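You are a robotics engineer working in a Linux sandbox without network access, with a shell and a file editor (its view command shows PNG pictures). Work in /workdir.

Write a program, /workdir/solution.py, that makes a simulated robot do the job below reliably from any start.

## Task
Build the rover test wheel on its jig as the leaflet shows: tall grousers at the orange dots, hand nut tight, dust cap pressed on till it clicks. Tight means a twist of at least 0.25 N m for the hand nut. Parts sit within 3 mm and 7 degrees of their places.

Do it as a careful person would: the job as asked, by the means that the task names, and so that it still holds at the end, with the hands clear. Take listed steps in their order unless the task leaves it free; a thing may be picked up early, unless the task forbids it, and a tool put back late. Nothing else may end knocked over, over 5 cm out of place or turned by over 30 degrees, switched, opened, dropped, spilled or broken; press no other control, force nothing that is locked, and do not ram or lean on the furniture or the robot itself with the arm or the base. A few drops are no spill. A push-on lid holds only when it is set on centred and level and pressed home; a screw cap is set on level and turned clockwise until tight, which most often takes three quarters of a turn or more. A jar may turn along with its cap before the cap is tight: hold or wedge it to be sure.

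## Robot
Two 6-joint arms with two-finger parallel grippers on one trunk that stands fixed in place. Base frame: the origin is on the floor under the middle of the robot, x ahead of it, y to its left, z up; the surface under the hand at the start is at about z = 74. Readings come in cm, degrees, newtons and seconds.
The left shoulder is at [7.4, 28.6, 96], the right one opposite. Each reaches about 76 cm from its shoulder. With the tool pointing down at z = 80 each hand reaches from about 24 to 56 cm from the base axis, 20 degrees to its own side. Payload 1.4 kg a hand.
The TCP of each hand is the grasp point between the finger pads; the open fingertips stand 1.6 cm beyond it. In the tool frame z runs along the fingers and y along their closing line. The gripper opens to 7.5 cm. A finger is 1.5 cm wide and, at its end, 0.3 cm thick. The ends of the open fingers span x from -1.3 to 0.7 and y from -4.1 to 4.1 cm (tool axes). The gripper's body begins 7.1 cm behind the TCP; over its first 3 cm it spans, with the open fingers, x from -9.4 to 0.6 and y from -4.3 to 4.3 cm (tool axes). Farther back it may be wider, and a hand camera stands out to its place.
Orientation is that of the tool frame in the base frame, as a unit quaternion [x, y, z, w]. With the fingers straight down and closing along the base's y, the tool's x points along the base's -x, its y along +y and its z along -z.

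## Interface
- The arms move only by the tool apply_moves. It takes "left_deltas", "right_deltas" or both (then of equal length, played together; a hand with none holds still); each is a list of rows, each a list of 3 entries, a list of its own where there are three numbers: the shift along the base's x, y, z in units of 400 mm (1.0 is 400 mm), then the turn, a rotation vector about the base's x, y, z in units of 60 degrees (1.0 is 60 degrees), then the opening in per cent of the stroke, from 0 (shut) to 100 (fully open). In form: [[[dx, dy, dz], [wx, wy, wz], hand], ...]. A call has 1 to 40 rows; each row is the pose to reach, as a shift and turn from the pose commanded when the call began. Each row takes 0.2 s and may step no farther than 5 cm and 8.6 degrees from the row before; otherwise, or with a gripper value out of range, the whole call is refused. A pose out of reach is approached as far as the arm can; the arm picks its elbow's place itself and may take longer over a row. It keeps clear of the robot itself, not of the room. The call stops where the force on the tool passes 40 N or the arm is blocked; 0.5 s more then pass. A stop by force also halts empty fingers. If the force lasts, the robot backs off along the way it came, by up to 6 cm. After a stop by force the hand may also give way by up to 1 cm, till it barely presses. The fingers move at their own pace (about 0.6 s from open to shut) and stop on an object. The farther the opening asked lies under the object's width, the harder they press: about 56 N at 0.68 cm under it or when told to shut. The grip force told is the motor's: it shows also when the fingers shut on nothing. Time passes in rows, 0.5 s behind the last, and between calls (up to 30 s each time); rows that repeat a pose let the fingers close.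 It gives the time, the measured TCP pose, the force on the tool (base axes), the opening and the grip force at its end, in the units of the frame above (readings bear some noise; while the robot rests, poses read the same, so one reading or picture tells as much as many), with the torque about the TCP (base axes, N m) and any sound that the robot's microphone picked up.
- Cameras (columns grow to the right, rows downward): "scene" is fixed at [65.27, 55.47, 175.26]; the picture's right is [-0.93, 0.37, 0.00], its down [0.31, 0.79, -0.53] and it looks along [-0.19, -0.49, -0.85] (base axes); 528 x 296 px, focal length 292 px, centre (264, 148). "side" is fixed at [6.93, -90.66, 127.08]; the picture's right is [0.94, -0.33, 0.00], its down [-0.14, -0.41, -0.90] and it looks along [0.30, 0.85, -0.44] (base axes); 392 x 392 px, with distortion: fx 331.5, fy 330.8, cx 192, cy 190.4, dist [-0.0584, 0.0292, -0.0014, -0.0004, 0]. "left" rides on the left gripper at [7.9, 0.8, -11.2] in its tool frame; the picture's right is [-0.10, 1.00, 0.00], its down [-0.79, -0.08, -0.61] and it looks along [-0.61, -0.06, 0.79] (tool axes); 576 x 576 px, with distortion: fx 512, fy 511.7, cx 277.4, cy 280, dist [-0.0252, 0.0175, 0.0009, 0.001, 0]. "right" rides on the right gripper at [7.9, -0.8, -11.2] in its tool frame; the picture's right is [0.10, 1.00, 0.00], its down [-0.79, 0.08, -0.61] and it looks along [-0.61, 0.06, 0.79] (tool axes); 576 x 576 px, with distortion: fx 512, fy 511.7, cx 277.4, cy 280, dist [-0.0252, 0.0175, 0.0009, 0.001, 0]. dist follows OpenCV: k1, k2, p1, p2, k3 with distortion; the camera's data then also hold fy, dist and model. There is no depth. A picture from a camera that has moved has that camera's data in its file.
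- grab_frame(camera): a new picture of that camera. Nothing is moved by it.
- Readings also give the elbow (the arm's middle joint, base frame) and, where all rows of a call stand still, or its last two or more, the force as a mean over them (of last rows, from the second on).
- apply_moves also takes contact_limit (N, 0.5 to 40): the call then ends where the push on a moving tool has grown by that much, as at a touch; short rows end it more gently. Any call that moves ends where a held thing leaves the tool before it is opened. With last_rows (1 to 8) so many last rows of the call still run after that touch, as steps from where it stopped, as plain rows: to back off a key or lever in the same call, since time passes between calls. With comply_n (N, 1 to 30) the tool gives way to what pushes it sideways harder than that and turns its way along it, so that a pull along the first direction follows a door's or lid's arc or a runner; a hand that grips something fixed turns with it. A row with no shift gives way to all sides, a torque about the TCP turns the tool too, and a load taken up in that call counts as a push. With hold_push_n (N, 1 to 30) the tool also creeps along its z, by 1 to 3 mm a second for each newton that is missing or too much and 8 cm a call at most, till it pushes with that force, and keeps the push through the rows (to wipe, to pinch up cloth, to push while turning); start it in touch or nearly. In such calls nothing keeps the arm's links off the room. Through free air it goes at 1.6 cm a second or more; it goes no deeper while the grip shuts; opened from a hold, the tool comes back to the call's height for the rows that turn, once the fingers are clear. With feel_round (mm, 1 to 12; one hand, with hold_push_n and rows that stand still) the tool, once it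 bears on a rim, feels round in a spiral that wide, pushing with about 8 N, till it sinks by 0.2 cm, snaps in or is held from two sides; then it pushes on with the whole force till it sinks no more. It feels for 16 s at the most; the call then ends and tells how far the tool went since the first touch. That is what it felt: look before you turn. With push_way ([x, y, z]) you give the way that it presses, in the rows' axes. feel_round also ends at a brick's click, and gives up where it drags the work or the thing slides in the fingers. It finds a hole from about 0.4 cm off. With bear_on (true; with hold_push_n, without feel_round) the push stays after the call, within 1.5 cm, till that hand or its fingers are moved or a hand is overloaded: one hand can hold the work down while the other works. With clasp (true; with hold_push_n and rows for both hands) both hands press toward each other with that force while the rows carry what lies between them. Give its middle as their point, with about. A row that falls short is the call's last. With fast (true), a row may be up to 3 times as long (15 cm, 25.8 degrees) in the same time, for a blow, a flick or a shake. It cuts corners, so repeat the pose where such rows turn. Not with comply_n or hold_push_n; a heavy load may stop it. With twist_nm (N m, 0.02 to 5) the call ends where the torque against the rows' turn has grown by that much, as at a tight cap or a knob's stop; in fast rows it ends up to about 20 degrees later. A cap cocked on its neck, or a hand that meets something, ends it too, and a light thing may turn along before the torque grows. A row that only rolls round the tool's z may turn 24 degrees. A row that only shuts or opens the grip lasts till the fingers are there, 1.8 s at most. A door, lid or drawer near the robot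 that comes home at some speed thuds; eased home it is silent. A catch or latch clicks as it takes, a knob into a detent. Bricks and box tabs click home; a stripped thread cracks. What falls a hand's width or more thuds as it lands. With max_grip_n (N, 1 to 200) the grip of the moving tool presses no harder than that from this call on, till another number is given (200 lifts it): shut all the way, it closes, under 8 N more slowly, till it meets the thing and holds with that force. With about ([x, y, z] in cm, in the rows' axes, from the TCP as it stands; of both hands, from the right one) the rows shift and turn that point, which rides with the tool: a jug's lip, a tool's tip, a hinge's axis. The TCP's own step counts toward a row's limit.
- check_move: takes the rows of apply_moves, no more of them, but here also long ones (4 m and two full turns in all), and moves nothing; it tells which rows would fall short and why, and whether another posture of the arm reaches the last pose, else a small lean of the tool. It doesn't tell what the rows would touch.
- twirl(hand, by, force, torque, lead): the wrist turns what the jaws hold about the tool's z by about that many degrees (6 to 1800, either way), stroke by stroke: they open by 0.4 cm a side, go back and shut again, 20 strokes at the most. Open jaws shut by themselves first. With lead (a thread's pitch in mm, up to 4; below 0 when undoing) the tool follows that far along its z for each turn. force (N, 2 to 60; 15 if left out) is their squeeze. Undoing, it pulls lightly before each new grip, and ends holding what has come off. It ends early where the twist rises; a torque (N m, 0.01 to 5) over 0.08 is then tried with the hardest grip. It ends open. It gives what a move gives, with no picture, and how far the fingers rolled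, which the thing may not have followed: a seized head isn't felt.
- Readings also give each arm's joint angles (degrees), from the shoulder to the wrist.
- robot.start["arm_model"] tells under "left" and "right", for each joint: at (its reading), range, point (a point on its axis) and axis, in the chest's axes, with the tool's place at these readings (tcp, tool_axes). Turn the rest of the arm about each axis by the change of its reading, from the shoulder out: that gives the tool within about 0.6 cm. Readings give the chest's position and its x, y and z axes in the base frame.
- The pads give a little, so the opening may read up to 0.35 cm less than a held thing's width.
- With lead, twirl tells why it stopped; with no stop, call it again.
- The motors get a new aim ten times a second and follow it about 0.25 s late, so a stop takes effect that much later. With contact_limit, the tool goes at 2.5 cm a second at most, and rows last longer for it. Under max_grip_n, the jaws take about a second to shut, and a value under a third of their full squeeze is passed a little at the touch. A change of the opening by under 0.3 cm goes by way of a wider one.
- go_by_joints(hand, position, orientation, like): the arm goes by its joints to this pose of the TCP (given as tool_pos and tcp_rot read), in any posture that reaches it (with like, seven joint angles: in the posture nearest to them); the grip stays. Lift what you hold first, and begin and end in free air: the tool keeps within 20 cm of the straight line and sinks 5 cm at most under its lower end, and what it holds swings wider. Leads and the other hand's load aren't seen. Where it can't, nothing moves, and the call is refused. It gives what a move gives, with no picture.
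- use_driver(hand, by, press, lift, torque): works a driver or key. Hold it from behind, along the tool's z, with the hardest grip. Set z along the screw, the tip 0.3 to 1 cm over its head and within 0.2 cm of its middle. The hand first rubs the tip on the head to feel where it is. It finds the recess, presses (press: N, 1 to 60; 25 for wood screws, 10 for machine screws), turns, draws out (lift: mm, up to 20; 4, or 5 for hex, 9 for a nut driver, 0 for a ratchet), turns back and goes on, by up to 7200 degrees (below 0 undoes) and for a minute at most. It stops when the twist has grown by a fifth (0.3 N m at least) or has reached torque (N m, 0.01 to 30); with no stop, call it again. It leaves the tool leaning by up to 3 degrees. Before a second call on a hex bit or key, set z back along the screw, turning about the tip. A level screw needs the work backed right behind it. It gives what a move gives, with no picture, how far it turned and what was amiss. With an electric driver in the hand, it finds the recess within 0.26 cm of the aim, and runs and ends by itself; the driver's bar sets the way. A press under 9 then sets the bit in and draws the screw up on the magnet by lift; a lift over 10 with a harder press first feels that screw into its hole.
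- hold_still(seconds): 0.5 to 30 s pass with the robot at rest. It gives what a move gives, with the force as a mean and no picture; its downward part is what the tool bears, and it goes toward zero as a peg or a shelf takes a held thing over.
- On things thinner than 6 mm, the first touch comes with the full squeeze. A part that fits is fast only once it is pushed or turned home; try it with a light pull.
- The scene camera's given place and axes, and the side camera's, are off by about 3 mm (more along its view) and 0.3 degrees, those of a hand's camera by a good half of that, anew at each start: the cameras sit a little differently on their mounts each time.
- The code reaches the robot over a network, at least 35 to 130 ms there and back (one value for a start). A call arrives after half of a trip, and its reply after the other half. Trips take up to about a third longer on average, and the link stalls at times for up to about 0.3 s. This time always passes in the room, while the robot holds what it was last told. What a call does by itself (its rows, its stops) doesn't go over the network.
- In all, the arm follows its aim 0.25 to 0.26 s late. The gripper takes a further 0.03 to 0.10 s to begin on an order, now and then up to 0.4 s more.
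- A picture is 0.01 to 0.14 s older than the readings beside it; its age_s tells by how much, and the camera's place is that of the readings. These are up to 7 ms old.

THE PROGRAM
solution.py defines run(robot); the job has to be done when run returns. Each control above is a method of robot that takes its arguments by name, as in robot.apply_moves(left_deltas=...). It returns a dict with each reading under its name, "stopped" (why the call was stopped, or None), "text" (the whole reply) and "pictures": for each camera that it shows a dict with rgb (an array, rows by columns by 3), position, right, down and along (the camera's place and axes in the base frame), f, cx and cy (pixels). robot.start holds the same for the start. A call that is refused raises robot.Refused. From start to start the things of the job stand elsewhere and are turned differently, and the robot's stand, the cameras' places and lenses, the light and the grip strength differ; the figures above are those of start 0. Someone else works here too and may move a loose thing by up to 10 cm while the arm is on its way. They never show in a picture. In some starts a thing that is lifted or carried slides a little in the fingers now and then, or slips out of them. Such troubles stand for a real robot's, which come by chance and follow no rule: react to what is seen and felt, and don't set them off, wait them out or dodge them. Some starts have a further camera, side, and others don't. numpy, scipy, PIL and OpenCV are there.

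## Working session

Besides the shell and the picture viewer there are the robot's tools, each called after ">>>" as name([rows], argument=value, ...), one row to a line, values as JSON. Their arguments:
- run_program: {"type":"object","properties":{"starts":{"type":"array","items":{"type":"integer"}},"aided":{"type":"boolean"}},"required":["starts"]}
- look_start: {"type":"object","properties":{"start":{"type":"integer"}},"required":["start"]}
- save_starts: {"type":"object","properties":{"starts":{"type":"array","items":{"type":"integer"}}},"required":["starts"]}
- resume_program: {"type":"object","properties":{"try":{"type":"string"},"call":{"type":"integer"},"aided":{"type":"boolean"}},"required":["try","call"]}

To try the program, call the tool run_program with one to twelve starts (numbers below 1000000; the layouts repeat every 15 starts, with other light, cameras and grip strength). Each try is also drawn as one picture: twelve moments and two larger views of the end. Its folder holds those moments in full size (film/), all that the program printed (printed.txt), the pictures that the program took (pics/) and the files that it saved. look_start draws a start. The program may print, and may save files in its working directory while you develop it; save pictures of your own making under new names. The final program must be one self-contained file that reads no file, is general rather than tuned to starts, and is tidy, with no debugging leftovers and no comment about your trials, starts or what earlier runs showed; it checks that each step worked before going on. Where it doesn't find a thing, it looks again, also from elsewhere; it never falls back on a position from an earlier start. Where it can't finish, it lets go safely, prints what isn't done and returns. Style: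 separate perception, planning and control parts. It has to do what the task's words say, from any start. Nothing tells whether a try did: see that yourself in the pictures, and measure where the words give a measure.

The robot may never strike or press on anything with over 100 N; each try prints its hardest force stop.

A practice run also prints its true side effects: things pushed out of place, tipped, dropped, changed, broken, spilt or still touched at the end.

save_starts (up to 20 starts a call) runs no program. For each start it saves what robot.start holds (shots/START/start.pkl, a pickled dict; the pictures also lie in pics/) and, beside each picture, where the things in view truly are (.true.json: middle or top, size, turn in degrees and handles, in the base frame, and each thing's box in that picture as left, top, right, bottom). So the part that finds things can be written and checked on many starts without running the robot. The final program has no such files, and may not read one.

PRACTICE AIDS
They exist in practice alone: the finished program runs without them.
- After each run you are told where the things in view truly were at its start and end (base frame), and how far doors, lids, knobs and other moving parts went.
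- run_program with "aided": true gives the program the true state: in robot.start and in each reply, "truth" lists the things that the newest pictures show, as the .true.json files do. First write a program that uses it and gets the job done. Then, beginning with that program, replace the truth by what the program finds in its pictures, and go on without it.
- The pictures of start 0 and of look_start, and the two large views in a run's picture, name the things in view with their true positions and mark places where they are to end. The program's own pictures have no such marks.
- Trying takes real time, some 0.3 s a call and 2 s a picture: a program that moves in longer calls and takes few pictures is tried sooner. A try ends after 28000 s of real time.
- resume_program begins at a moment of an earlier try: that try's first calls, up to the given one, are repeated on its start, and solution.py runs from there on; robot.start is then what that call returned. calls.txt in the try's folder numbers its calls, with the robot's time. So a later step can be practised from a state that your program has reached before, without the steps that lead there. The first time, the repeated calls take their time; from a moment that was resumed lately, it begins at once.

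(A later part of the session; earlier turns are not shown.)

```bash
cd /workdir && cat src/a_geometry.py src/b_robot.py src/c_parts.py
```

```text
"""Builds the rover test wheel on its jig.

The parts of this file: geometry, models, perception, planning, control and the task.
Lengths are in cm and angles in degrees; poses are 4x4 matrices in the base frame.
"""
import contextlib
import itertools
import math
import re

import cv2
import numpy as np
from scipy.linalg import block_diag
from scipy.optimize import linear_sum_assignment
from scipy.spatial import ConvexHull
from scipy.spatial.transform import Rotation


class Trouble(Exception):
    """A step did not work out."""


# ======================================================================================
# Geometry
# ======================================================================================

X, Y, Z = 0, 1, 2
RAD = math.pi / 180
inv = np.linalg.inv
norm = np.linalg.norm


def shift(x=0.0, y=0.0, z=0.0):
    pose = np.eye(4)
    pose[:3, 3] = x, y, z
    return pose


def turn(axis, angle):
    """The turn about a coordinate axis; an array of angles gives an array of poses."""
    angle = np.asarray(angle, float) * RAD
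    pose = np.tile(np.eye(4), angle.shape + (1, 1))
    i, j = (axis + 1) % 3, (axis + 2) % 3
    pose[..., i, i] = pose[..., j, j] = np.cos(angle)
    pose[..., j, i] = np.sin(angle)
    pose[..., i, j] = -np.sin(angle)
    return pose


def pose_from(rotation, position):
    pose = shift(*position)
    pose[:3, :3] = rotation
    return pose


def nudge(vector):
    """The pose of a shift and a rotation vector."""
    return pose_from(Rotation.from_rotvec(vector[3:], degrees=True).as_matrix(), vector[:3])


def offset(pose):
    """The shift and the rotation vector of a pose."""
    return np.r_[pose[:3, 3], Rotation.from_matrix(pose[:3, :3]).as_rotvec(degrees=True)]


def transform(pose, points):
    return np.asarray(points) @ np.swapaxes(pose[..., :3, :3], -1, -2) + pose[..., None, :3, 3]


def skew(v):
    return np.array([[0, -v[2], v[1]], [v[2], 0, -v[0]], [-v[1], v[0], 0]])


def adjoint(pose):
    """Carries a nudge in the pose's own frame over to its parent's frame."""
    rotation = pose[:3, :3]
    return np.block([[rotation, skew(pose[:3, 3]) @ rotation * RAD], [np.zeros((3, 3)), rotation]])


def unit(vectors):
    return vectors / np.maximum(norm(vectors, axis=-1, keepdims=True), 1e-9)


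def wrap(angle, period=360.0):
    return (angle + period / 2) % period - period / 2


def yaw_of(pose):
    return math.degrees(math.atan2(pose[1, 0], pose[0, 0]))


def tilt_of(pose):
    return math.degrees(math.acos(np.clip(pose[2, 2], -1, 1)))


def distance(a, b):
    return float(norm(a[:3, 3] - b[:3, 3]))


def blend(a, b, share):
    """The pose that lies the given share of the way from a to b."""
    return a @ nudge(share * offset(inv(a) @ b))


class Convex:
    """A convex solid, given by its corners."""

    def __init__(self, corners):
        self.corners = np.array(corners, float)
        self.planes = np.unique(ConvexHull(self.corners).equations.round(4), axis=0)

    def distance(self, points):
        return (points @ self.planes[:, :3].T + self.planes[:, 3]).max(-1)

    def hides(self, points, eye, margin):
        """Which points lie behind or in the solid, grown by the margin, as seen from the eye."""
        height = points @ self.planes[:, :3].T + self.planes[:, 3] - margin
        rate = (eye - points) @ self.planes[:, :3].T
        crossing = -height / np.where(np.abs(rate) < 1e-9, 1e-9, rate)
        enters = np.where(rate < 0, crossing, 0).max(1)
        leaves = np.where(rate >= 0, crossing, 1).min(1)
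        return np.maximum(enters, 0) < np.minimum(leaves, 1)

    def moved(self, pose):
        return Convex(transform(pose, self.corners))


def box(xs, ys, zs):
    return Convex(list(itertools.product(xs, ys, zs)))


def polygon(radius, z, count):
    """The corners of a regular polygon, one of whose sides faces along x."""
    angles = (np.arange(count) + 0.5) * 2 * math.pi / count
    return np.c_[radius * np.cos(angles), radius * np.sin(angles), np.full(count, z)]


def prism(levels, count=24):
    """A solid through regular polygons, each given as (radius, z)."""
    return Convex(np.vstack([polygon(radius, z, count) for radius, z in levels]))


def line(a, b, count):
    """Points along an edge, each with the edge's direction."""
    a, b = np.array(a, float), np.array(b, float)
    shares = (np.arange(count) + 1) / (count + 1)
    return np.c_[a + shares[:, None] * (b - a), np.tile(unit(b - a), (count, 1))]


def arc(radius, z, count, start=0.0, end=360.0):
    """Points along an arc about the z axis, each with the arc's direction."""
    angles = (start + (end - start) * (np.arange(count) + 0.5) / count) * RAD
    way = np.sign(end - start)
    cos, sin = np.cos(angles), np.sin(angles)
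    return np.c_[radius * cos, radius * sin, np.full(count, z), -way * sin, way * cos, 0 * angles]


def moved_edge(pose, edge):
    return np.c_[transform(pose, edge[:, :3]), edge[:, 3:6] @ pose[:3, :3].T]


def around(count, *edges):
    """The edges, repeated evenly round the z axis."""
    return np.vstack([moved_edge(turn(Z, 360 * k / count), np.vstack(edges)) for k in range(count)])


# ======================================================================================
# Models: the robot
# ======================================================================================

SIDES = {"left": 1, "right": -1}
STROKE = 7.5
DOWN = turn(Y, 180)


class Kinematics:
    """An arm's chain. Its joints: swing, shoulder, elbow, wrist pitch, wrist yaw and roll."""

    AXES = (Z, Y, Y, Y, Z, X)
    LINKS = (shift(), shift(x=2.0), shift(z=26.4), shift(24.5, 0, 6.0), shift(x=7.4), shift())
    TOOL = shift(16.6, 0, -4.4) @ turn(Y, 90)
    LOW = np.array([-148, -88, -88, -88, -88, -118.0])
    HIGH = np.array([148, 118, 85, 88, 88, 118.0])
    STRETCHED = -90 + math.degrees(math.atan2(6.0, 24.5))

    def __init__(self, side, readings):
        chest = Rotation.from_matrix(np.transpose(readings["chest axes"])).as_matrix()
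        self.base = pose_from(chest, readings["chest position"]) @ shift(6, 30 * SIDES[side], 0)

    def frames(self, joints):
        """The frames of the six joints and of the tool."""
        pose, frames = self.base, []
        for k, (link, axis) in enumerate(zip(self.LINKS, self.AXES)):
            pose = pose @ link @ turn(axis, joints[..., k])
            frames.append(pose)
        return frames + [pose @ self.TOOL]

    def forward(self, joints):
        return self.frames(joints)[-1]

    def inverse(self, tool):
        """The joints for tool poses, with the elbow up; NaN where the arm is too short."""
        wrist = inv(self.base) @ tool @ inv(self.TOOL)
        swing = np.arctan2(wrist[..., 1, 3], wrist[..., 0, 3]) / RAD
        wrist = turn(Z, -swing) @ wrist
        pitch = np.arctan2(-wrist[..., 2, 0], wrist[..., 0, 0]) / RAD
        yaw = np.arcsin(np.clip(wrist[..., 1, 0], -1, 1)) / RAD
        roll = np.arctan2(-wrist[..., 1, 2], wrist[..., 1, 1]) / RAD
        ahead = wrist[..., 0, 3] - self.LINKS[1][0, 3] - self.LINKS[4][0, 3] * np.cos(pitch * RAD)
        above = wrist[..., 2, 3] + self.LINKS[4][0, 3] * np.sin(pitch * RAD)
        upper, fore = norm(self.LINKS[2][:3, 3]), norm(self.LINKS[3][:3, 3])
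        cos = (ahead ** 2 + above ** 2 - upper ** 2 - fore ** 2) / (2 * upper * fore)
        bend = np.arccos(np.where(np.abs(cos) <= 1, cos, np.nan))
        shoulder = (np.arctan2(ahead, above) - np.arctan2(fore * np.sin(bend), upper + fore * cos)) / RAD
        elbow = bend / RAD + self.STRETCHED
        return np.stack([swing, shoulder, elbow, wrap(pitch - shoulder - elbow), yaw, roll], -1)

    def slack(self, joints):
        """How far the joints are from their limits and from a stretched arm."""
        low = np.maximum(self.LOW, [-180, -180, self.STRETCHED + 12, -180, -180, -180])
        return np.nan_to_num(np.minimum(joints - low, self.HIGH - joints).min(-1), nan=-90.0)

    def jacobian(self, joints):
        """The tool's nudge, in its own frame, for a degree of each joint."""
        *frames, tool = self.frames(joints)
        return np.transpose([adjoint(inv(tool) @ f)[:, 3 + axis] for f, axis in zip(frames, self.AXES)])

    def torques(self, joints, point, force):
        """The torque (N m) on each joint of a force (N) that acts at a point of the tool frame."""
        *frames, tool = self.frames(joints)
        return moments(frames, tool @ shift(*point), force)

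    def gravity(self, joints, load):
        """The torque on each joint of the arm's weight and of a load, given as its place and weight."""
        *frames, tool = self.frames(joints)
        weights = ((frames[2], 14.7, 1), (frames[3], 6.9, 2), (frames[4], 4.4, 3),
                   (tool @ shift(-4.0, 0, -11), 9.8, 5), (tool @ shift(*load[0]), load[1], 5))
        return sum(moments(frames, place, (0, 0, -weight)) * (np.arange(6) <= last) for place, weight, last in weights)


def moments(frames, place, force):
    return np.stack([(np.cross((place - frame)[..., :3, 3], force) * frame[..., :3, axis]).sum(-1)
                     for frame, axis in zip(frames, Kinematics.AXES)], -1) / 100


# A finger, level by level from its tip: tool z, tool x of its slanted edge, thickness.
FINGER = ((1.6, -0.55, 0.25), (0.0, -1.9, 0.45), (-1.3, -3.0, 0.65), (-3.6, -5.1, 1.55),
          (-5.3, -9.2, 2.2), (-7.0, -9.4, 2.2))
FINGER_FRONT = 0.65
PAD = np.array([-0.15, 0.0, 0.85])


def finger_solids(sign):
    """The finger on one side, with its pad in the plane y = 0."""
    rings = [[(x, sign * y, z) for x in (back, FINGER_FRONT) for y in (0, thickness)]
             for z, back, thickness in FINGER]
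    return [Convex(a + b) for a, b in zip(rings, rings[1:])]


def balls(a, b, radius):
    """A row of spheres (x, y, z, radius) from a to b."""
    count = 1 + math.ceil(norm(np.subtract(b, a)) / max(1.3 * radius, 0.5))
    return np.c_[np.linspace(a, b, count), np.full(count, radius)]


def finger_balls():
    levels = np.array(FINGER)[::-1]
    rows = []
    for z in (1.45, 0.9, 0.3, -0.4, -1.3, -2.3, -3.4, -4.7, -6.1):
        back, thickness = (np.interp(z, levels[:, 0], levels[:, k]) for k in (1, 2))
        radius = thickness / 2
        rows.append(balls((back + radius, radius, z), (FINGER_FRONT - radius, radius, z), radius))
    return np.vstack(rows)


FINGER_SOLIDS = {sign: finger_solids(sign) for sign in (1, -1)}
FINGER_BALLS = finger_balls()
BODY_BALLS = np.vstack([balls((x, -3, -8.4), (x, 3, -8.4), 1.5) for x in (-8, -5.6, -3.2, -0.8)]
                       + [balls((-4.4, 0, -11), (-4.4, 0, -19), 3.1), balls((0, 0, -12.4), (7, 0, -12), 1.0),
                          balls((8.7, -0.8, -11.8), (8.7, 0.8, -11.8), 1.8)])
LINK_BALLS = {1: balls((0, 0, 0), (0, 0, 26.4), 4.2), 2: balls((0, 0, 6), (24.5, 0, 6), 3.6),
              3: np.vstack([balls((7.4, 0, 4), (7.4, 0, 7.5), 3.3), balls((0, 0, 0), (2, 0, 4), 3.4)])}


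HAND_BALLS = np.vstack([FINGER_BALLS, FINGER_BALLS * (1, -1, 1, 1), BODY_BALLS])
HAND_SLIDES = np.repeat([0.5, -0.5, 0.0], [len(FINGER_BALLS), len(FINGER_BALLS), len(BODY_BALLS)])


# ======================================================================================
# Models: the parts
# ======================================================================================

TABLE_Z, MAT_Z = 74.0, 75.0


class Shape:
    """What a kind of part looks like and how much room it takes.

    Each edge is a pair: the picture feature that is higher on the edge's left, and points
    along the edge. A small part is also known by its outline, in its colour if it has one.
    """

    def __init__(self, name, solids, edges=(), outline=None, period=0.0, lying=(), weight=0.0, bore=None):
        self.name, self.solids, self.edges = name, solids, list(edges)
        self.outline, self.colour = outline, None if outline == "any" else outline
        self.period, self.weight, self.bore = period, weight, bore
        self.corners = np.vstack([solid.corners for solid in solids])
        self.low, self.high = self.corners.min(0), self.corners.max(0)
        self.middle = (self.low + self.high) / 2
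        self.radius = norm(self.corners - self.middle, axis=1).max()
        if period == 360:
            self.symmetries = turn(X, [0, 180])
        else:
            self.symmetries = turn(Z, np.arange(0, 360, period or 15))
        self.stances = [shift(z=-transform(pose, self.corners)[:, 2].min()) @ pose
                        for pose in (np.eye(4), *lying)]

    def stance_of(self, pose):
        """The number of the stance that is nearest to the pose."""
        ups = (pose @ self.symmetries)[:, 2, :3]
        return int(np.argmax([(ups @ stance[2, :3]).max() for stance in self.stances]))

    def rests(self, stance, step):
        """The poses, turn by turn, in which the part rests in a stance with its middle over the origin."""
        rest = self.stances[stance]
        rest = shift(*-transform(rest, [self.middle])[0, :2]) @ rest
        return turn(Z, np.arange(0, 360 if abs(rest[Z, Z]) < 0.9 else max(self.period, 1), step)) @ rest

    def turned_like(self, pose, like):
        """Of the poses in which the part looks as it does at this one, the nearest to another."""
        if not self.period:
            return pose @ turn(Z, yaw_of(inv(pose) @ like))
        return max(pose @ self.symmetries, key=lambda twin: np.trace(like[:3, :3].T @ twin[:3, :3]))

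    def distance(self, points):
        return np.min([solid.distance(points) for solid in self.solids], axis=0)

    def hides(self, points, eye, margin):
        return np.any([solid.hides(points, eye, margin) for solid in self.solids], axis=0)


def pentagon_edges(apothem, z, count):
    half = apothem * math.tan(36 * RAD)
    return around(5, line((apothem, -half, z), (apothem, half, z), count))


def pentagon(apothem, z):
    return apothem / math.cos(36 * RAD), z


def hole(edge):
    return edge * (1, 1, 1, -1, -1, -1)


def hoop(inner, outer, low, high, count):
    sector = Convex([(r * math.cos(a), r * math.sin(a), z) for r in (inner, outer)
                     for a in (0, 2 * math.pi / count) for z in (low, high)])
    return [sector.moved(turn(Z, 360 * k / count)) for k in range(count)]


def spokes(half_width, low, high, first):
    spoke = box((2.0, 7.7), (-half_width, half_width), (low, high))
    return [spoke.moved(turn(Z, first + 72 * k)) for k in range(5)]


def spoke_edges(half_width, z, first):
    sides = np.vstack([line((2.7, -half_width, z), (6.9, -half_width, z), 9),
                       line((6.9, half_width, z), (2.7, half_width, z), 9)])
    return around(5, moved_edge(turn(Z, first), sides))


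DISC_TOP, COLLAR_TOP, SHAFT_TOP, STUD_TOP = 1.2, 4.0, 9.96, 13.8
DRUM_HEIGHT, DRUM_HUB = 6.0, 3.0
GROUSER_HALF, HEAD_THICKNESS, HEAD_WIDTH, BLADE_WIDTH = 2.775, 0.35, 1.4, 0.4


def jig_shape():
    rim, apothem, shoulder = 8.0, 1.39, SHAFT_TOP - 0.39
    corner = pentagon(apothem, 0)[0] * np.array([math.cos(36 * RAD), math.sin(36 * RAD)])
    solids = [prism([(rim, 0), (rim, DISC_TOP)], 48), prism([(2.5, DISC_TOP), (2.5, COLLAR_TOP)]),
              prism([pentagon(apothem, COLLAR_TOP), pentagon(apothem, shoulder), pentagon(1.23, SHAFT_TOP)], 5),
              prism([(0.5, SHAFT_TOP), (0.5, STUD_TOP)], 12)]
    edges = [("any", arc(rim, DISC_TOP, 90)),
             ("bright", around(5, moved_edge(shift(x=6.2), arc(0.495, DISC_TOP + 0.24, 10)))),
             ("bright", arc(2.5, COLLAR_TOP, 40)),
             ("any", around(5, line((*corner, COLLAR_TOP), (*corner, shoulder), 8))),
             ("any", pentagon_edges(1.23, SHAFT_TOP, 5)), ("any", arc(0.4, STUD_TOP, 10))]
    return Shape("jig", solids, edges, period=72)


def holders_shape():
    """The row of slotted blocks on the mat, in the jig's frame."""
    near, far, half, z = -16.6, -14.4, 1.1, 1.37
    side = [(far, half), (near, half), (near, 0.3), (-15.3, 0.3), (-15.3, 0.8), (-14.7, 0.8)]
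    top = side + [(x, -y) for x, y in side[::-1]]
    foot = [((far, half), (near, half)), ((near, half), (near, 0.3))]
    foot += [((a[0], -a[1]), (b[0], -b[1])) for a, b in foot]
    edge = np.vstack([line((*a, level), (*b, level), round(2.4 * math.dist(a, b)))
                      for level, pairs in ((z, zip(top, top[1:] + top[:1])), (0, foot)) for a, b in pairs])
    places = [shift(y=sign * (10 + 5.5 * k)) for sign in (1, -1) for k in range(5)]
    return Shape("holders", [box((near, far), (-half, half), (0, z)).moved(place) for place in places],
                 [("any", np.vstack([moved_edge(place, edge) for place in places]))])


def drum_shape():
    outer, inner, z = 8.73, 7.6, DRUM_HEIGHT
    slot = [(outer, -0.25), (8.4, -0.25), (8.4, -0.75), (7.9, -0.75), (7.9, 0.75), (8.4, 0.75), (8.4, 0.25),
            (outer, 0.25)]
    slot_edges = [line((*a, z), (*b, z), n) for a, b, n in zip(slot, slot[1:], (1, 2, 2, 6, 2, 2, 1))]
    necks = [line((outer, -0.25, 0.6), (outer, -0.25, z), 5), line((outer, 0.25, z), (outer, 0.25, 0.6), 5)]
    solids = (hoop(inner + 0.1, outer, 0, z, 20) + spokes(0.7, z - 1, z, 0)
              + [prism([(2.48, z - DRUM_HUB), (2.48, z)])])
    edges = [("bright", around(10, *slot_edges, arc(outer, z, 10, 4, 32))), ("bright", spoke_edges(0.7, z, 0)),
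             ("bright", around(5, arc(2.48, z, 3, 25, 47), line((-inner, -1, z), (-inner, 1, z), 5))),
             ("bright", hole(pentagon_edges(1.43, z, 5))), ("any", around(10, *necks)),
             ("warm", around(5, moved_edge(shift(x=6.8), arc(0.51, z, 12))))]
    return Shape("wheel drum", solids, edges, period=72, weight=0.43)


def cover_shape():
    solids = hoop(7.55, 9.0, 0, 0.4, 20) + spokes(0.58, 0, 0.4, 36) + [prism([(2.38, 0), (2.38, 1.6)])]
    edges = [("any", arc(9.0, 0.4, 100)), ("any", around(5, arc(7.5, 0.4, 12, 26, -26))),
             ("any", spoke_edges(0.58, 0.4, 36)), ("any", arc(2.38, 1.6, 30)),
             ("any", hole(pentagon_edges(1.435, 1.6, 5)))]
    return Shape("wheel cover", solids, edges, period=72, weight=0.07)


def grouser_shape(name, length, colour):
    """A T-section: the back of its head is the plane x = 0, and its blade points along x."""
    def bar(back, front, width):
        ends = ((GROUSER_HALF, 0.1), (GROUSER_HALF - 0.16, 0.0))
        return Convex([(x, y * (width / 2 - cut), sign * z) for z, cut in ends for sign in (1, -1)
                       for x in (back + cut, front - cut) for y in (1, -1)])

    lean = math.degrees(math.atan2((HEAD_WIDTH - BLADE_WIDTH) / 2, length - HEAD_THICKNESS))
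    solids = [bar(0, HEAD_THICKNESS, HEAD_WIDTH), bar(0.1, length, BLADE_WIDTH)]
    return Shape(name, solids, outline=colour, period=360, weight=0.01,
                 lying=(turn(Y, -90), turn(Y, lean) @ turn(X, 90)))


ON_ITS_RIM, UPSIDE_DOWN = turn(Y, 90), turn(Y, 180)


def ring_shape(name, outline, radius, bore, height, chamfer, weight, boss=0.0, lying=()):
    """A turned part with chamfered rims. Up to the height of its boss it is only half as wide."""
    solids = [prism([(radius - chamfer, boss), (radius, boss + chamfer),
                     (radius, height - chamfer), (radius - chamfer, height)], 40)]
    solids += [prism([(radius / 2, 0), (radius / 2, boss)], 12)] if boss else []
    edges = [("any", arc(radius - chamfer, height, round(24 * radius))),
             ("bright", hole(arc(bore, height, round(16 + 12 * bore))))]
    edges += [("bright", arc(bore, 0.0, 24))] if boss else []
    return Shape(name, solids, edges, outline, lying=lying, weight=weight, bore=polygon(bore, height, 24))


def cap_shape():
    """A short tube under a shallow dome."""
    radius, eaves = 1.0, 1.4
    solids = [prism([(radius - 0.03, 0), (radius, 0.03), (radius, eaves), (0.8, 1.57), (0.48, 1.7)], 40)]
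    edges = [("any", arc(radius, eaves, 30)), ("bright", arc(0.56, 0.0, 24))]
    return Shape("dust cap", solids, edges, "yellow", lying=(ON_ITS_RIM, UPSIDE_DOWN), weight=0.005)


JIG, HOLDERS, DRUM, COVER = jig_shape(), holders_shape(), drum_shape(), cover_shape()
TALL = grouser_shape("tall grouser", 3.0, "orange")
SHORT = grouser_shape("short grouser", 2.1, "blue")
SPACER = ring_shape("hub spacer", "yellow", 2.47, 1.815, 1.6, 0.03, 0.05, lying=(ON_ITS_RIM,))
WASHER = ring_shape("washer", "any", 1.9, 0.68, 0.6, 0.045, 0.03)
NUT = ring_shape("hand nut", "red", 1.97, 0.53, 1.9, 0.035, 0.03, boss=0.55, lying=(ON_ITS_RIM, UPSIDE_DOWN))
CAP = cap_shape()
DOTS = Shape("orange dots", [prism([(0.9, DRUM_HEIGHT - 0.1), (0.9, DRUM_HEIGHT)], 12).moved(turn(Z, 72 * k) @ shift(6.8))
                             for k in range(5)])
GROUSERS = (TALL, SHORT)
# The wide parts, and the heights of the faces on which a fallen part may come to rest.
PERCHES = {JIG: DISC_TOP, DRUM: DRUM_HEIGHT, COVER: 0.4}
WASHER_POST, WHEEL_RADIUS = 1.0, 11.0

# Heights of the parts' feet over the jig's foot when the wheel is built.
SPACER_Z = COLLAR_TOP
DRUM_Z = SPACER_Z + SPACER.high[Z] + DRUM_HUB - DRUM_HEIGHT
COVER_Z = DRUM_Z + DRUM_HEIGHT
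WASHER_Z = COVER_Z + COVER.high[Z]
NUT_Z = WASHER_Z + WASHER.high[Z]
CAP_Z = STUD_TOP - 0.9
THREAD_LENGTH, THREAD_PITCH = 0.85, 0.15
# A part that is measured to stand less than this over its seat is home.
SEATED = 0.35


def fingertips_shape():
    """The ends of the open fingers, in the tool frame, with the edges that the hand's camera sees."""
    y = STROKE / 2
    outline = [(0.7, y + 0.66, -1.25), (0.7, y + 0.24, 1.5), (0.55, y + 0.22, 1.66), (0.55, y + 0.02, 1.66),
               (-0.5, y, 1.66), (-1.85, y, 0.06), (-2.95, y, -1.25)]
    edge = np.vstack([line(a, b, n) for a, b, n in zip(outline, outline[1:], (20, 0, 5, 8, 10, 8))])
    edges = [("dark", edge), ("dark", hole(edge * (1, -1, 1, 1, -1, 1)))]
    return Shape("fingertips", [box((-1, 0), (-1, 1), (-6, -5))], edges)


FINGERTIPS = fingertips_shape()
FINGERS = {sign: Shape("finger", solids) for sign, solids in FINGER_SOLIDS.items()}


class Seat:
    """A part's place in the jig's frame, and the way there from above.

    Over that place, `entry` is the height at which the part meets its guide, `clear` the height at
    which it may move sideways, and `drops` are the heights at which it may be let go. `play` is how
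    far off it may be aimed.
    """

    def __init__(self, shape, pose, entry, clear, drops, play):
        self.shape, self.pose, self.play = shape, pose, play
        self.entry, self.clear, self.drops = entry, clear, drops


def axle_seat(shape, foot, entry, drops):
    return Seat(shape, shift(z=foot), entry - foot, STUD_TOP + 0.7 - foot, drops, 0.08 if entry == STUD_TOP else 0.2)


def slot_seat(shape, angle):
    pose = turn(Z, angle) @ shift(7.975, 0, DRUM_Z + 0.4 + GROUSER_HALF)
    return Seat(shape, pose, DRUM_HEIGHT - 0.4, DRUM_HEIGHT + 0.3, (2.4,), 0.08)


# The leaflet's steps. The drum's orange dots are on its spokes, which lie at multiples of 72 degrees.
STEPS = {SPACER: [axle_seat(SPACER, SPACER_Z, SHAFT_TOP, (0.1, 1.0, 2.0, 3.0))],
         DRUM: [axle_seat(DRUM, DRUM_Z, SHAFT_TOP + DRUM_HUB - DRUM_HEIGHT, (0.0,))],
         TALL: [slot_seat(TALL, 72 * k) for k in range(5)],
         SHORT: [slot_seat(SHORT, 72 * k + 36) for k in range(5)],
         COVER: [axle_seat(COVER, COVER_Z, SHAFT_TOP, (0.0,))],
         WASHER: [axle_seat(WASHER, WASHER_Z, STUD_TOP, (0.8,))],
         NUT: [axle_seat(NUT, NUT_Z, STUD_TOP, (THREAD_LENGTH + 0.2,))],
         CAP: [axle_seat(CAP, CAP_Z, STUD_TOP, (0.2,))]}


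class Thing:
    """A part at a pose. Once it is on the jig, `seat` is its place in the jig's frame."""

    def __init__(self, shape, pose, seat=None):
        self.shape, self.pose, self.seat = shape, pose, seat

    @property
    def middle(self):
        return transform(self.pose, [self.shape.middle])[0]

    def resembles(self, other):
        """Whether the other is a part of the same shape at about the same pose."""
        if other.shape is not self.shape or norm(other.middle - self.middle) > 2:
            return False
        return norm(offset(inv(other.pose) @ self.shape.turned_like(self.pose, other.pose))[3:]) < 12
```

```bash
cd /workdir && cat src/d_vision.py
```

```text
# ======================================================================================
# Perception: pictures and model fitting
# ======================================================================================

# Colour contrasts that do not change with shading, as weights of red, green and blue.
CONTRASTS = {"warm": (1, -0.5, -0.5), "orange": (1, -0.5, -0.5), "red": (1, -0.5, -0.5),
             "yellow": (0.5, 0.5, -1), "blue": (-1, 0, 1), "green": (-0.5, 1, -0.5)}
# Lowest hue, highest hue and lowest saturation of the parts' colours.
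HUES = {"red": (-15, 12, 0.35), "orange": (12, 38, 0.4), "yellow": (39, 72, 0.33), "blue": (203, 240, 0.42)}


class View:
    """A picture, with the pose of its camera and the things that are known to block the sight."""

    def __init__(self, picture):
        self.image = cv2.GaussianBlur(np.asarray(picture["rgb"], np.float32), (0, 0), 0.6)
        axes = Rotation.from_matrix(np.c_[picture["right"], picture["down"], picture["along"]])
        self.pose = pose_from(axes.as_matrix(), picture["position"])
        self.focal = np.array([picture["f"], picture.get("fy", picture["f"])])
        self.centre = np.array([picture["cx"], picture["cy"]])
        self.lens = np.array(picture.get("dist", np.zeros(5)), float)
        self.size = np.array(self.image.shape[1::-1])
        self.hand, self.last_row = [], self.size[1]
        self.features = {"any": self.image / math.sqrt(3)}

    def project(self, points):
        local = transform(inv(self.pose), points)
        x, y = np.moveaxis(np.clip(local[..., :2] / np.maximum(local[..., 2:], 0.5), -3, 3), -1, 0)
        k1, k2, p1, p2, k3 = self.lens
        r = np.minimum(x * x + y * y, 1.0)
        gain = 1 + r * (k1 + r * (k2 + r * k3))
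        return np.stack([x * gain + 2 * p1 * x * y + p2 * (r + 2 * x * x),
                         y * gain + 2 * p2 * x * y + p1 * (r + 2 * y * y)], -1) * self.focal + self.centre

    def point_at(self, pixel, z):
        """Where the ray through a pixel meets the level z."""
        flat = cv2.undistortPoints(((pixel - self.centre) / self.focal).reshape(1, 1, 2), np.eye(3), self.lens)
        ray = self.pose[:3, :3] @ np.append(flat, 1)
        return self.pose[:3, 3] + ray * (z - self.pose[2, 3]) / min(ray[2], -0.01)

    def contains(self, pixels, border=0.0):
        return ((pixels >= border) & (pixels <= np.array([self.size[0], self.last_row]) - 1 - border)).all(-1)

    def feature(self, name):
        if name not in self.features:
            if name in ("bright", "dark"):
                self.features[name] = self.image.mean(2) * (1 if name == "bright" else -1)
            else:
                self.features[name] = 300 * (self.image @ np.float32(CONTRASTS[name])) / (self.image.sum(2) + 30)
        return self.features[name]

    def coloured(self, colour, strictness=1.0):
        if "hsv" not in self.features:
            self.features["hsv"] = cv2.cvtColor(self.image, cv2.COLOR_RGB2HSV)
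        hue, saturation, value = np.moveaxis(self.features["hsv"], -1, 0)
        low, high, least = HUES[colour]
        return ((hue - low) % 360 < high - low) & (saturation > least * strictness) & (value * saturation > 14 * strictness)

    def outlines(self, thing):
        return [cv2.convexHull(self.project(transform(thing.pose, solid.corners)).astype(np.float32))[:, 0]
                for solid in thing.shape.solids]

    def covered(self, things, margin=0):
        """The pixels that the things cover."""
        mask = np.zeros(self.image.shape[:2], np.uint8)
        for thing in things:
            paint(mask, self.outlines(thing))
        return cv2.dilate(mask, np.ones((2 * margin + 1,) * 2, np.uint8)) > 0

    def uncovered(self, things, margin):
        """The pixels that the things leave free, and those within the margin of them."""
        return cv2.dilate(np.uint8(~self.covered(things)), np.ones((2 * margin + 1,) * 2, np.uint8)) > 0

    def blocked(self, things=()):
        mask = self.covered([*self.hand, *things], 4)
        mask[self.last_row:] = True
        return mask

    def sample(self, image, pixels):
        pixels = pixels.astype(np.float32)
        return cv2.remap(np.asarray(image, np.float32), pixels[..., 0], pixels[..., 1], cv2.INTER_LINEAR)

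    def find_edges(self, feature, pixels, normals, radius):
        """How far along its normal from each pixel the likeliest edge lies; NaN if there is none."""
        steps = np.arange(-radius - 1, radius + 1.01, 0.5)
        profile = self.sample(self.feature(feature), pixels[:, None] + steps[:, None] * normals[:, None])
        slope = profile[:, :-2] - profile[:, 2:]
        slope = norm(slope, axis=2) if slope.ndim == 3 else slope
        before, here, after, steps = slope[:, :-2], slope[:, 1:-1], slope[:, 2:], steps[2:-2]
        peak = (here >= before) & (here > after) & (here > 2.5)
        score = peak * np.sqrt(np.abs(here)) * np.exp(-(steps / radius) ** 2)
        best = np.arange(len(pixels)), score.argmax(1)
        curve = np.minimum(before[best] - 2 * here[best] + after[best], -1e-6)
        return np.where(score[best] > 0, steps[best[1]] + (before[best] - after[best]) / (4 * curve), np.nan)


def paint(mask, outlines, origin=0.0):
    for outline in outlines:
        cv2.fillConvexPoly(mask, np.round((outline - origin) * 16).astype(np.int32), 1, cv2.LINE_8, 4)
    return mask


def silhouette(view, thing, spacing=3.0):
    """Points along the outline of a thing as the view sees it, in the thing's frame."""
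    pixels = [view.project(transform(thing.pose, s.corners)).astype(np.float32) for s in thing.shape.solids]
    hulls = [cv2.convexHull(p, clockwise=True, returnPoints=False)[:, 0] for p in pixels]
    points = []
    for k, (solid, hull) in enumerate(zip(thing.shape.solids, hulls)):
        ends = np.append(hull, hull[0])
        along = np.append(0, np.cumsum(norm(np.diff(pixels[k][ends], axis=0), axis=1)))
        marks = np.linspace(0, along[-1], int(np.clip(along[-1] / spacing, 12, 160)), endpoint=False) + 0.3
        side = np.minimum(np.searchsorted(along, marks), len(hull)) - 1
        share = ((marks - along[side]) / np.maximum(np.diff(along)[side], 1e-6))[:, None]
        a, b = ends[side], ends[side + 1]
        outside = np.ones(len(marks), bool)
        for other, other_hull in zip(pixels[:k] + pixels[k + 1:], hulls[:k] + hulls[k + 1:]):
            outside &= [cv2.pointPolygonTest(other[other_hull], tuple(map(float, p)), True) < -0.5
                        for p in pixels[k][a] * (1 - share) + pixels[k][b] * share]
        start, step = solid.corners[a], solid.corners[b] - solid.corners[a]
        points.append(np.c_[start + share * step, unit(step)][outside])
    return np.vstack(points)


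def in_sight(eye, thing, points, blockers, margin):
    """Which of the points, given in the thing's frame, no blocker hides from the eye."""
    points = transform(thing.pose, points)
    free = np.ones(len(points), bool)
    for blocker in blockers:
        ways, to_middle = unit(points - eye), blocker.middle - eye
        near = norm(np.cross(ways, to_middle), axis=1) < blocker.shape.radius + margin
        if near.any():
            back = inv(blocker.pose)
            free[near] &= ~blocker.shape.hides(transform(back, points[near]), transform(back, [eye])[0], margin)
    return free


def match_edges(view, thing, blockers, radius):
    """Model points that should show, the pixels where their edges were found, and the normals."""
    edges = [(feature, edge[in_sight(view.pose[:3, 3], thing, edge[:, :3], [thing], -0.03)])
             for feature, edge in thing.shape.edges]
    if thing.shape.outline:
        edges.append((thing.shape.outline, silhouette(view, thing)))
    features = np.concatenate([np.full(len(edge), feature) for feature, edge in edges])
    edge = np.vstack([edge for _, edge in edges])
    pixels = view.project(transform(thing.pose, edge[:, :3]))
    ways = unit(view.project(transform(thing.pose, edge[:, :3] + 0.02 * edge[:, 3:])) - pixels)
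    normals = np.c_[-ways[:, 1], ways[:, 0]]
    shows = view.contains(pixels, radius + 2)
    shows[shows] = in_sight(view.pose[:3, 3], thing, edge[shows, :3], blockers, 0.06 + 0.02 * radius)
    steps = np.full(len(edge), np.nan)
    for feature in np.unique(features[shows]):
        some = shows & (features == feature)
        steps[some] = view.find_edges(feature, pixels[some], normals[some], radius)
    found = pixels + steps[:, None] * normals
    tinted = np.isin(features, list(CONTRASTS)) & ~np.isnan(steps)
    if radius <= 3 and tinted.any():
        # A colour's contrast is blurred and mostly ends a little inside the part; the plain picture puts it right.
        finer = view.find_edges("any", found[tinted] + 0.5 * normals[tinted], normals[tinted], 2.5)
        found[tinted] += np.nan_to_num(finer + 0.75)[:, None] * normals[tinted]
    signed = np.isin(features, ["bright", "dark"])
    return edge[shows, :3], found[shows], normals[shows], signed[shows], shows.sum() / max(len(shows), 1)


class Fit:
    """The pose at which a shape's edges lie best on those of a picture.

    `spread` is the covariance of the first guess and `information` what the picture adds, both
    for nudges in the part's frame. `seen` is the share of its edges that should show, and
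    `support` the share of those that was found.
    """

    PIXEL_NOISE, EDGE_BIAS = 0.8, 0.35

    def __init__(self, view, shape, guess, spread, others=(), radii=(8, 5, 3, 2, 2), start=None):
        self.shape, self.pose, self.guess = shape, guess if start is None else start, guess
        self.support = self.seen = self.count = self.error = 0.0
        self.information, self.bias = np.zeros((6, 6)), 0.0
        self.prior = np.diag(np.full(7, self.EDGE_BIAS ** -2))
        self.prior[:6, :6] = inv(spread)
        for radius in radii:
            thing = Thing(shape, self.pose)
            points, found, normals, signed, self.seen = match_edges(view, thing, [*view.hand, *others], radius)
            good = ~np.isnan(found[:, 0])
            # Seen edge-on, a colourless ring would fit any straight line.
            edge_on = shape is WASHER and unit(view.pose[:3, 3] - thing.middle) @ self.pose[:3, Z] < 0.15
            if good.sum() < 12 or edge_on:
                self.support = self.count = 0.0
                return
            for _ in range(3):
                errors = self.improve(view, points[good], found[good], normals[good], signed[good], radius)
            self.count = float((np.abs(errors) < 1.0).sum())
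            self.support, self.error = self.count / len(points), float(np.median(np.abs(errors)))

    def improve(self, view, points, found, normals, signed, radius):
        errors = ((view.project(transform(self.pose, points)) - found) * normals).sum(1) + self.bias * signed
        relative = inv(view.pose) @ self.pose
        local = transform(relative, points)
        pull = normals * view.focal / local[:, 2:]
        pull = np.c_[pull, -(pull * local[:, :2]).sum(1) / local[:, 2]] @ relative[:3, :3]
        rows = np.c_[pull, np.cross(points, pull) * RAD, signed]
        scale = max(0.5, radius / 4)
        weights = 1 / (1 + (errors / scale) ** 2) / max(self.PIXEL_NOISE, scale) ** 2
        normal = rows.T @ (rows * weights[:, None])
        away = np.append(offset(inv(self.guess) @ self.pose), self.bias)
        step = -np.linalg.solve(normal + self.prior, rows.T @ (errors * weights) + self.prior @ away)
        self.pose, self.bias = self.pose @ nudge(step[:6]), self.bias + step[6]
        self.information = normal[:6, :6] - np.outer(normal[6, :6], normal[6, :6]) / (normal + self.prior)[6, 6]
        return errors


def persist(view, fit, spread, others, good, swing=1.5):
    """The best of this fit and of new ones begun round about it, till one has good support."""
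    random = np.random.default_rng(0)
    for _ in range(30):
        if fit.support >= good or fit.seen < 0.1:
            break
        start = fit.pose @ nudge(random.normal(0, (0.7, 0.7, 0.7, swing, swing, swing + 0.5)))
        other = Fit(view, fit.shape, fit.guess, spread, others, (14, 10, 7, 5, 3, 2, 2), start)
        fit = max(fit, other, key=lambda option: option.count * option.support)
    return fit


def spread_of(sigmas, frame=np.eye(4)):
    """The covariance of independent nudges along the axes of a frame, given in the part's frame."""
    carry = adjoint(frame)
    return carry @ np.diag(np.square(sigmas)) @ carry.T


def level_spread(shape, pose, across, up, tilt, yaw):
    """The same for nudges along the base's axes, about the middle of the part."""
    return spread_of((across, across, up, tilt, tilt, yaw), pose_from(pose[:3, :3].T, shape.middle))


# ======================================================================================
# Perception: finding parts
# ======================================================================================

class Chart:
    """A grid of points over a rectangle of the bench."""

    def __init__(self, xs, ys, step=0.25):
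        self.step, self.origin = step, np.array([xs[0], ys[0]])
        self.points = np.stack(np.meshgrid(np.arange(*xs, step), np.arange(*ys, step)), -1)

    def pixels(self, view, z):
        return view.project(np.dstack([self.points, np.full(self.points.shape[:2], z)]))

    def cell(self, position):
        return tuple(np.round((np.asarray(position)[..., :2] - self.origin) / self.step).astype(int).T[::-1])


def plan_view(shape, yaw, step):
    """A part seen from straight above, and the band around it."""
    half = int((shape.high[X] + 1.2) / step)
    outlines = [cv2.convexHull(np.float32(transform(turn(Z, yaw), solid.corners)[:, :2] / step))[:, 0]
                for solid in shape.solids]
    inside = paint(np.zeros((2 * half + 1,) * 2, np.uint8), outlines, -half)
    if shape is WASHER:
        cv2.circle(inside, (half, half), round(0.5 / step), 0, -1)
    band = cv2.dilate(inside, cv2.getStructuringElement(cv2.MORPH_ELLIPSE, (2 * round(0.9 / step) + 1,) * 2))
    return np.float32(inside), np.float32(band - inside)


def guess_flat(view, shape, chart, floor, others=(), count=3):
    """Likely poses of a part that is known by its top face, with their scores, best first."""
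    feature, top = {JIG: (view.feature("blue"), DISC_TOP), DRUM: (view.feature("bright"), DRUM_HEIGHT),
                    COVER: (-view.image[..., 1], 0.4), WASHER: (view.image[..., 0], 0.6)}[shape]
    pixels = chart.pixels(view, floor + top)
    valid = np.float32(view.sample(~view.blocked(others), pixels) > 0.99)
    values = view.sample(feature, pixels) * valid

    def total(image, template):
        return cv2.filter2D(image, -1, template, borderType=cv2.BORDER_CONSTANT)

    yaws = np.arange(0, shape.period, 6) if shape in (DRUM, COVER) else [0.0]
    scores = []
    for yaw in yaws:
        inside, band = plan_view(shape, yaw, chart.step)
        counts = [np.maximum(total(valid, template), 1) for template in (inside, band)]
        means = [total(values, template) / n for template, n in zip((inside, band), counts)]
        scatter = sum(total(values ** 2, t) / n - m ** 2 for t, n, m in zip((inside, band), counts, means))
        share = np.minimum(counts[0] / inside.sum(), counts[1] / band.sum())
        contrast = means[0] - means[1]
        scores.append(contrast / np.sqrt(np.abs(contrast ** 2 + 2 * scatter) + 100) * np.sqrt(share) * (share > 0.3))
    best, which = np.max(scores, 0), np.argmax(scores, 0)
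    guesses = []
    for _ in range(count):
        cell = np.unravel_index(best.argmax(), best.shape)
        guesses.append((float(best[cell]), shift(*chart.points[cell], floor) @ turn(Z, yaws[which[cell]])))
        best[norm(chart.points - chart.points[cell], axis=2) < 2.0] = -1
    return [guess for guess in guesses if guess[0] > 0.25]


def colour_field(view, colour, misleading, others=()):
    """1 where the colour shows, -1 where it does not, and 0 where it is faint or hidden.

    The colour counts for nothing in the misleading pixels, and its lack for nothing on the other things.
    """
    lacking = ~view.coloured(colour, 0.55) & ~view.blocked(others)
    return (np.float32(view.coloured(colour)) - lacking) * ~misleading


def agreement(view, field, thing):
    """The shares of a thing's outline that show its colour and that show another."""
    outlines = view.outlines(thing)
    area = cv2.contourArea(cv2.convexHull(np.vstack(outlines)))
    mask = paint(np.zeros(field.shape, np.uint8), outlines)
    whole = view.contains(np.vstack(outlines)).all()
    if thing.shape.bore is not None:
        bore = np.float32(view.project(transform(thing.pose, thing.shape.bore)))
        mask -= mask & paint(np.zeros_like(mask), [bore])
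        area -= cv2.contourArea(bore)
    values = field[mask > 0]
    area = max(len(values) if whole else area, 1)
    return (values > 0).sum() / area, (values < 0).sum() / area


def guess_coloured(view, rests, field, blob, floors, count):
    """Of parts at rest at the origin, those that cover a blob best when moved to it on one of the floors."""
    pixel = np.argwhere(blob).mean(0)[::-1]
    depth = norm(view.point_at(pixel, floors[0] + 2) - view.pose[:3, 3])
    scale, half = min(1.0, 10 * depth / view.focal[0]), 64
    warp = np.c_[np.eye(2) * scale, half - scale * pixel]
    patch = cv2.warpAffine(np.where(blob, field, np.minimum(field, 0)), warp, (2 * half,) * 2)

    def moved(rest, floor, place):
        x, y, _ = view.point_at(place, floor + rest.middle[Z])
        return Thing(rest.shape, shift(x, y, floor) @ rest.pose)

    guesses = []
    for rest, floor in itertools.product(rests, floors):
        outlines = [(outline - pixel) * scale + half for outline in view.outlines(moved(rest, floor, pixel))]
        corner = np.floor(np.vstack(outlines).min(0))
        size = np.ceil(np.vstack(outlines).max(0) - corner).astype(int) + 1
        if size.max() < 2 * half:
            template = np.float32(paint(np.zeros(size[::-1], np.uint8), outlines, corner))
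            if rest.shape is SPACER:
                template *= 0.8
            _, score, _, place = cv2.minMaxLoc(cv2.matchTemplate(patch, template, cv2.TM_CCORR))
            guesses.append((score, moved(rest, floor, pixel + (place - corner) / scale)))
    return [thing for _, thing in sorted(guesses, key=lambda guess: -guess[0])[:count]]
```

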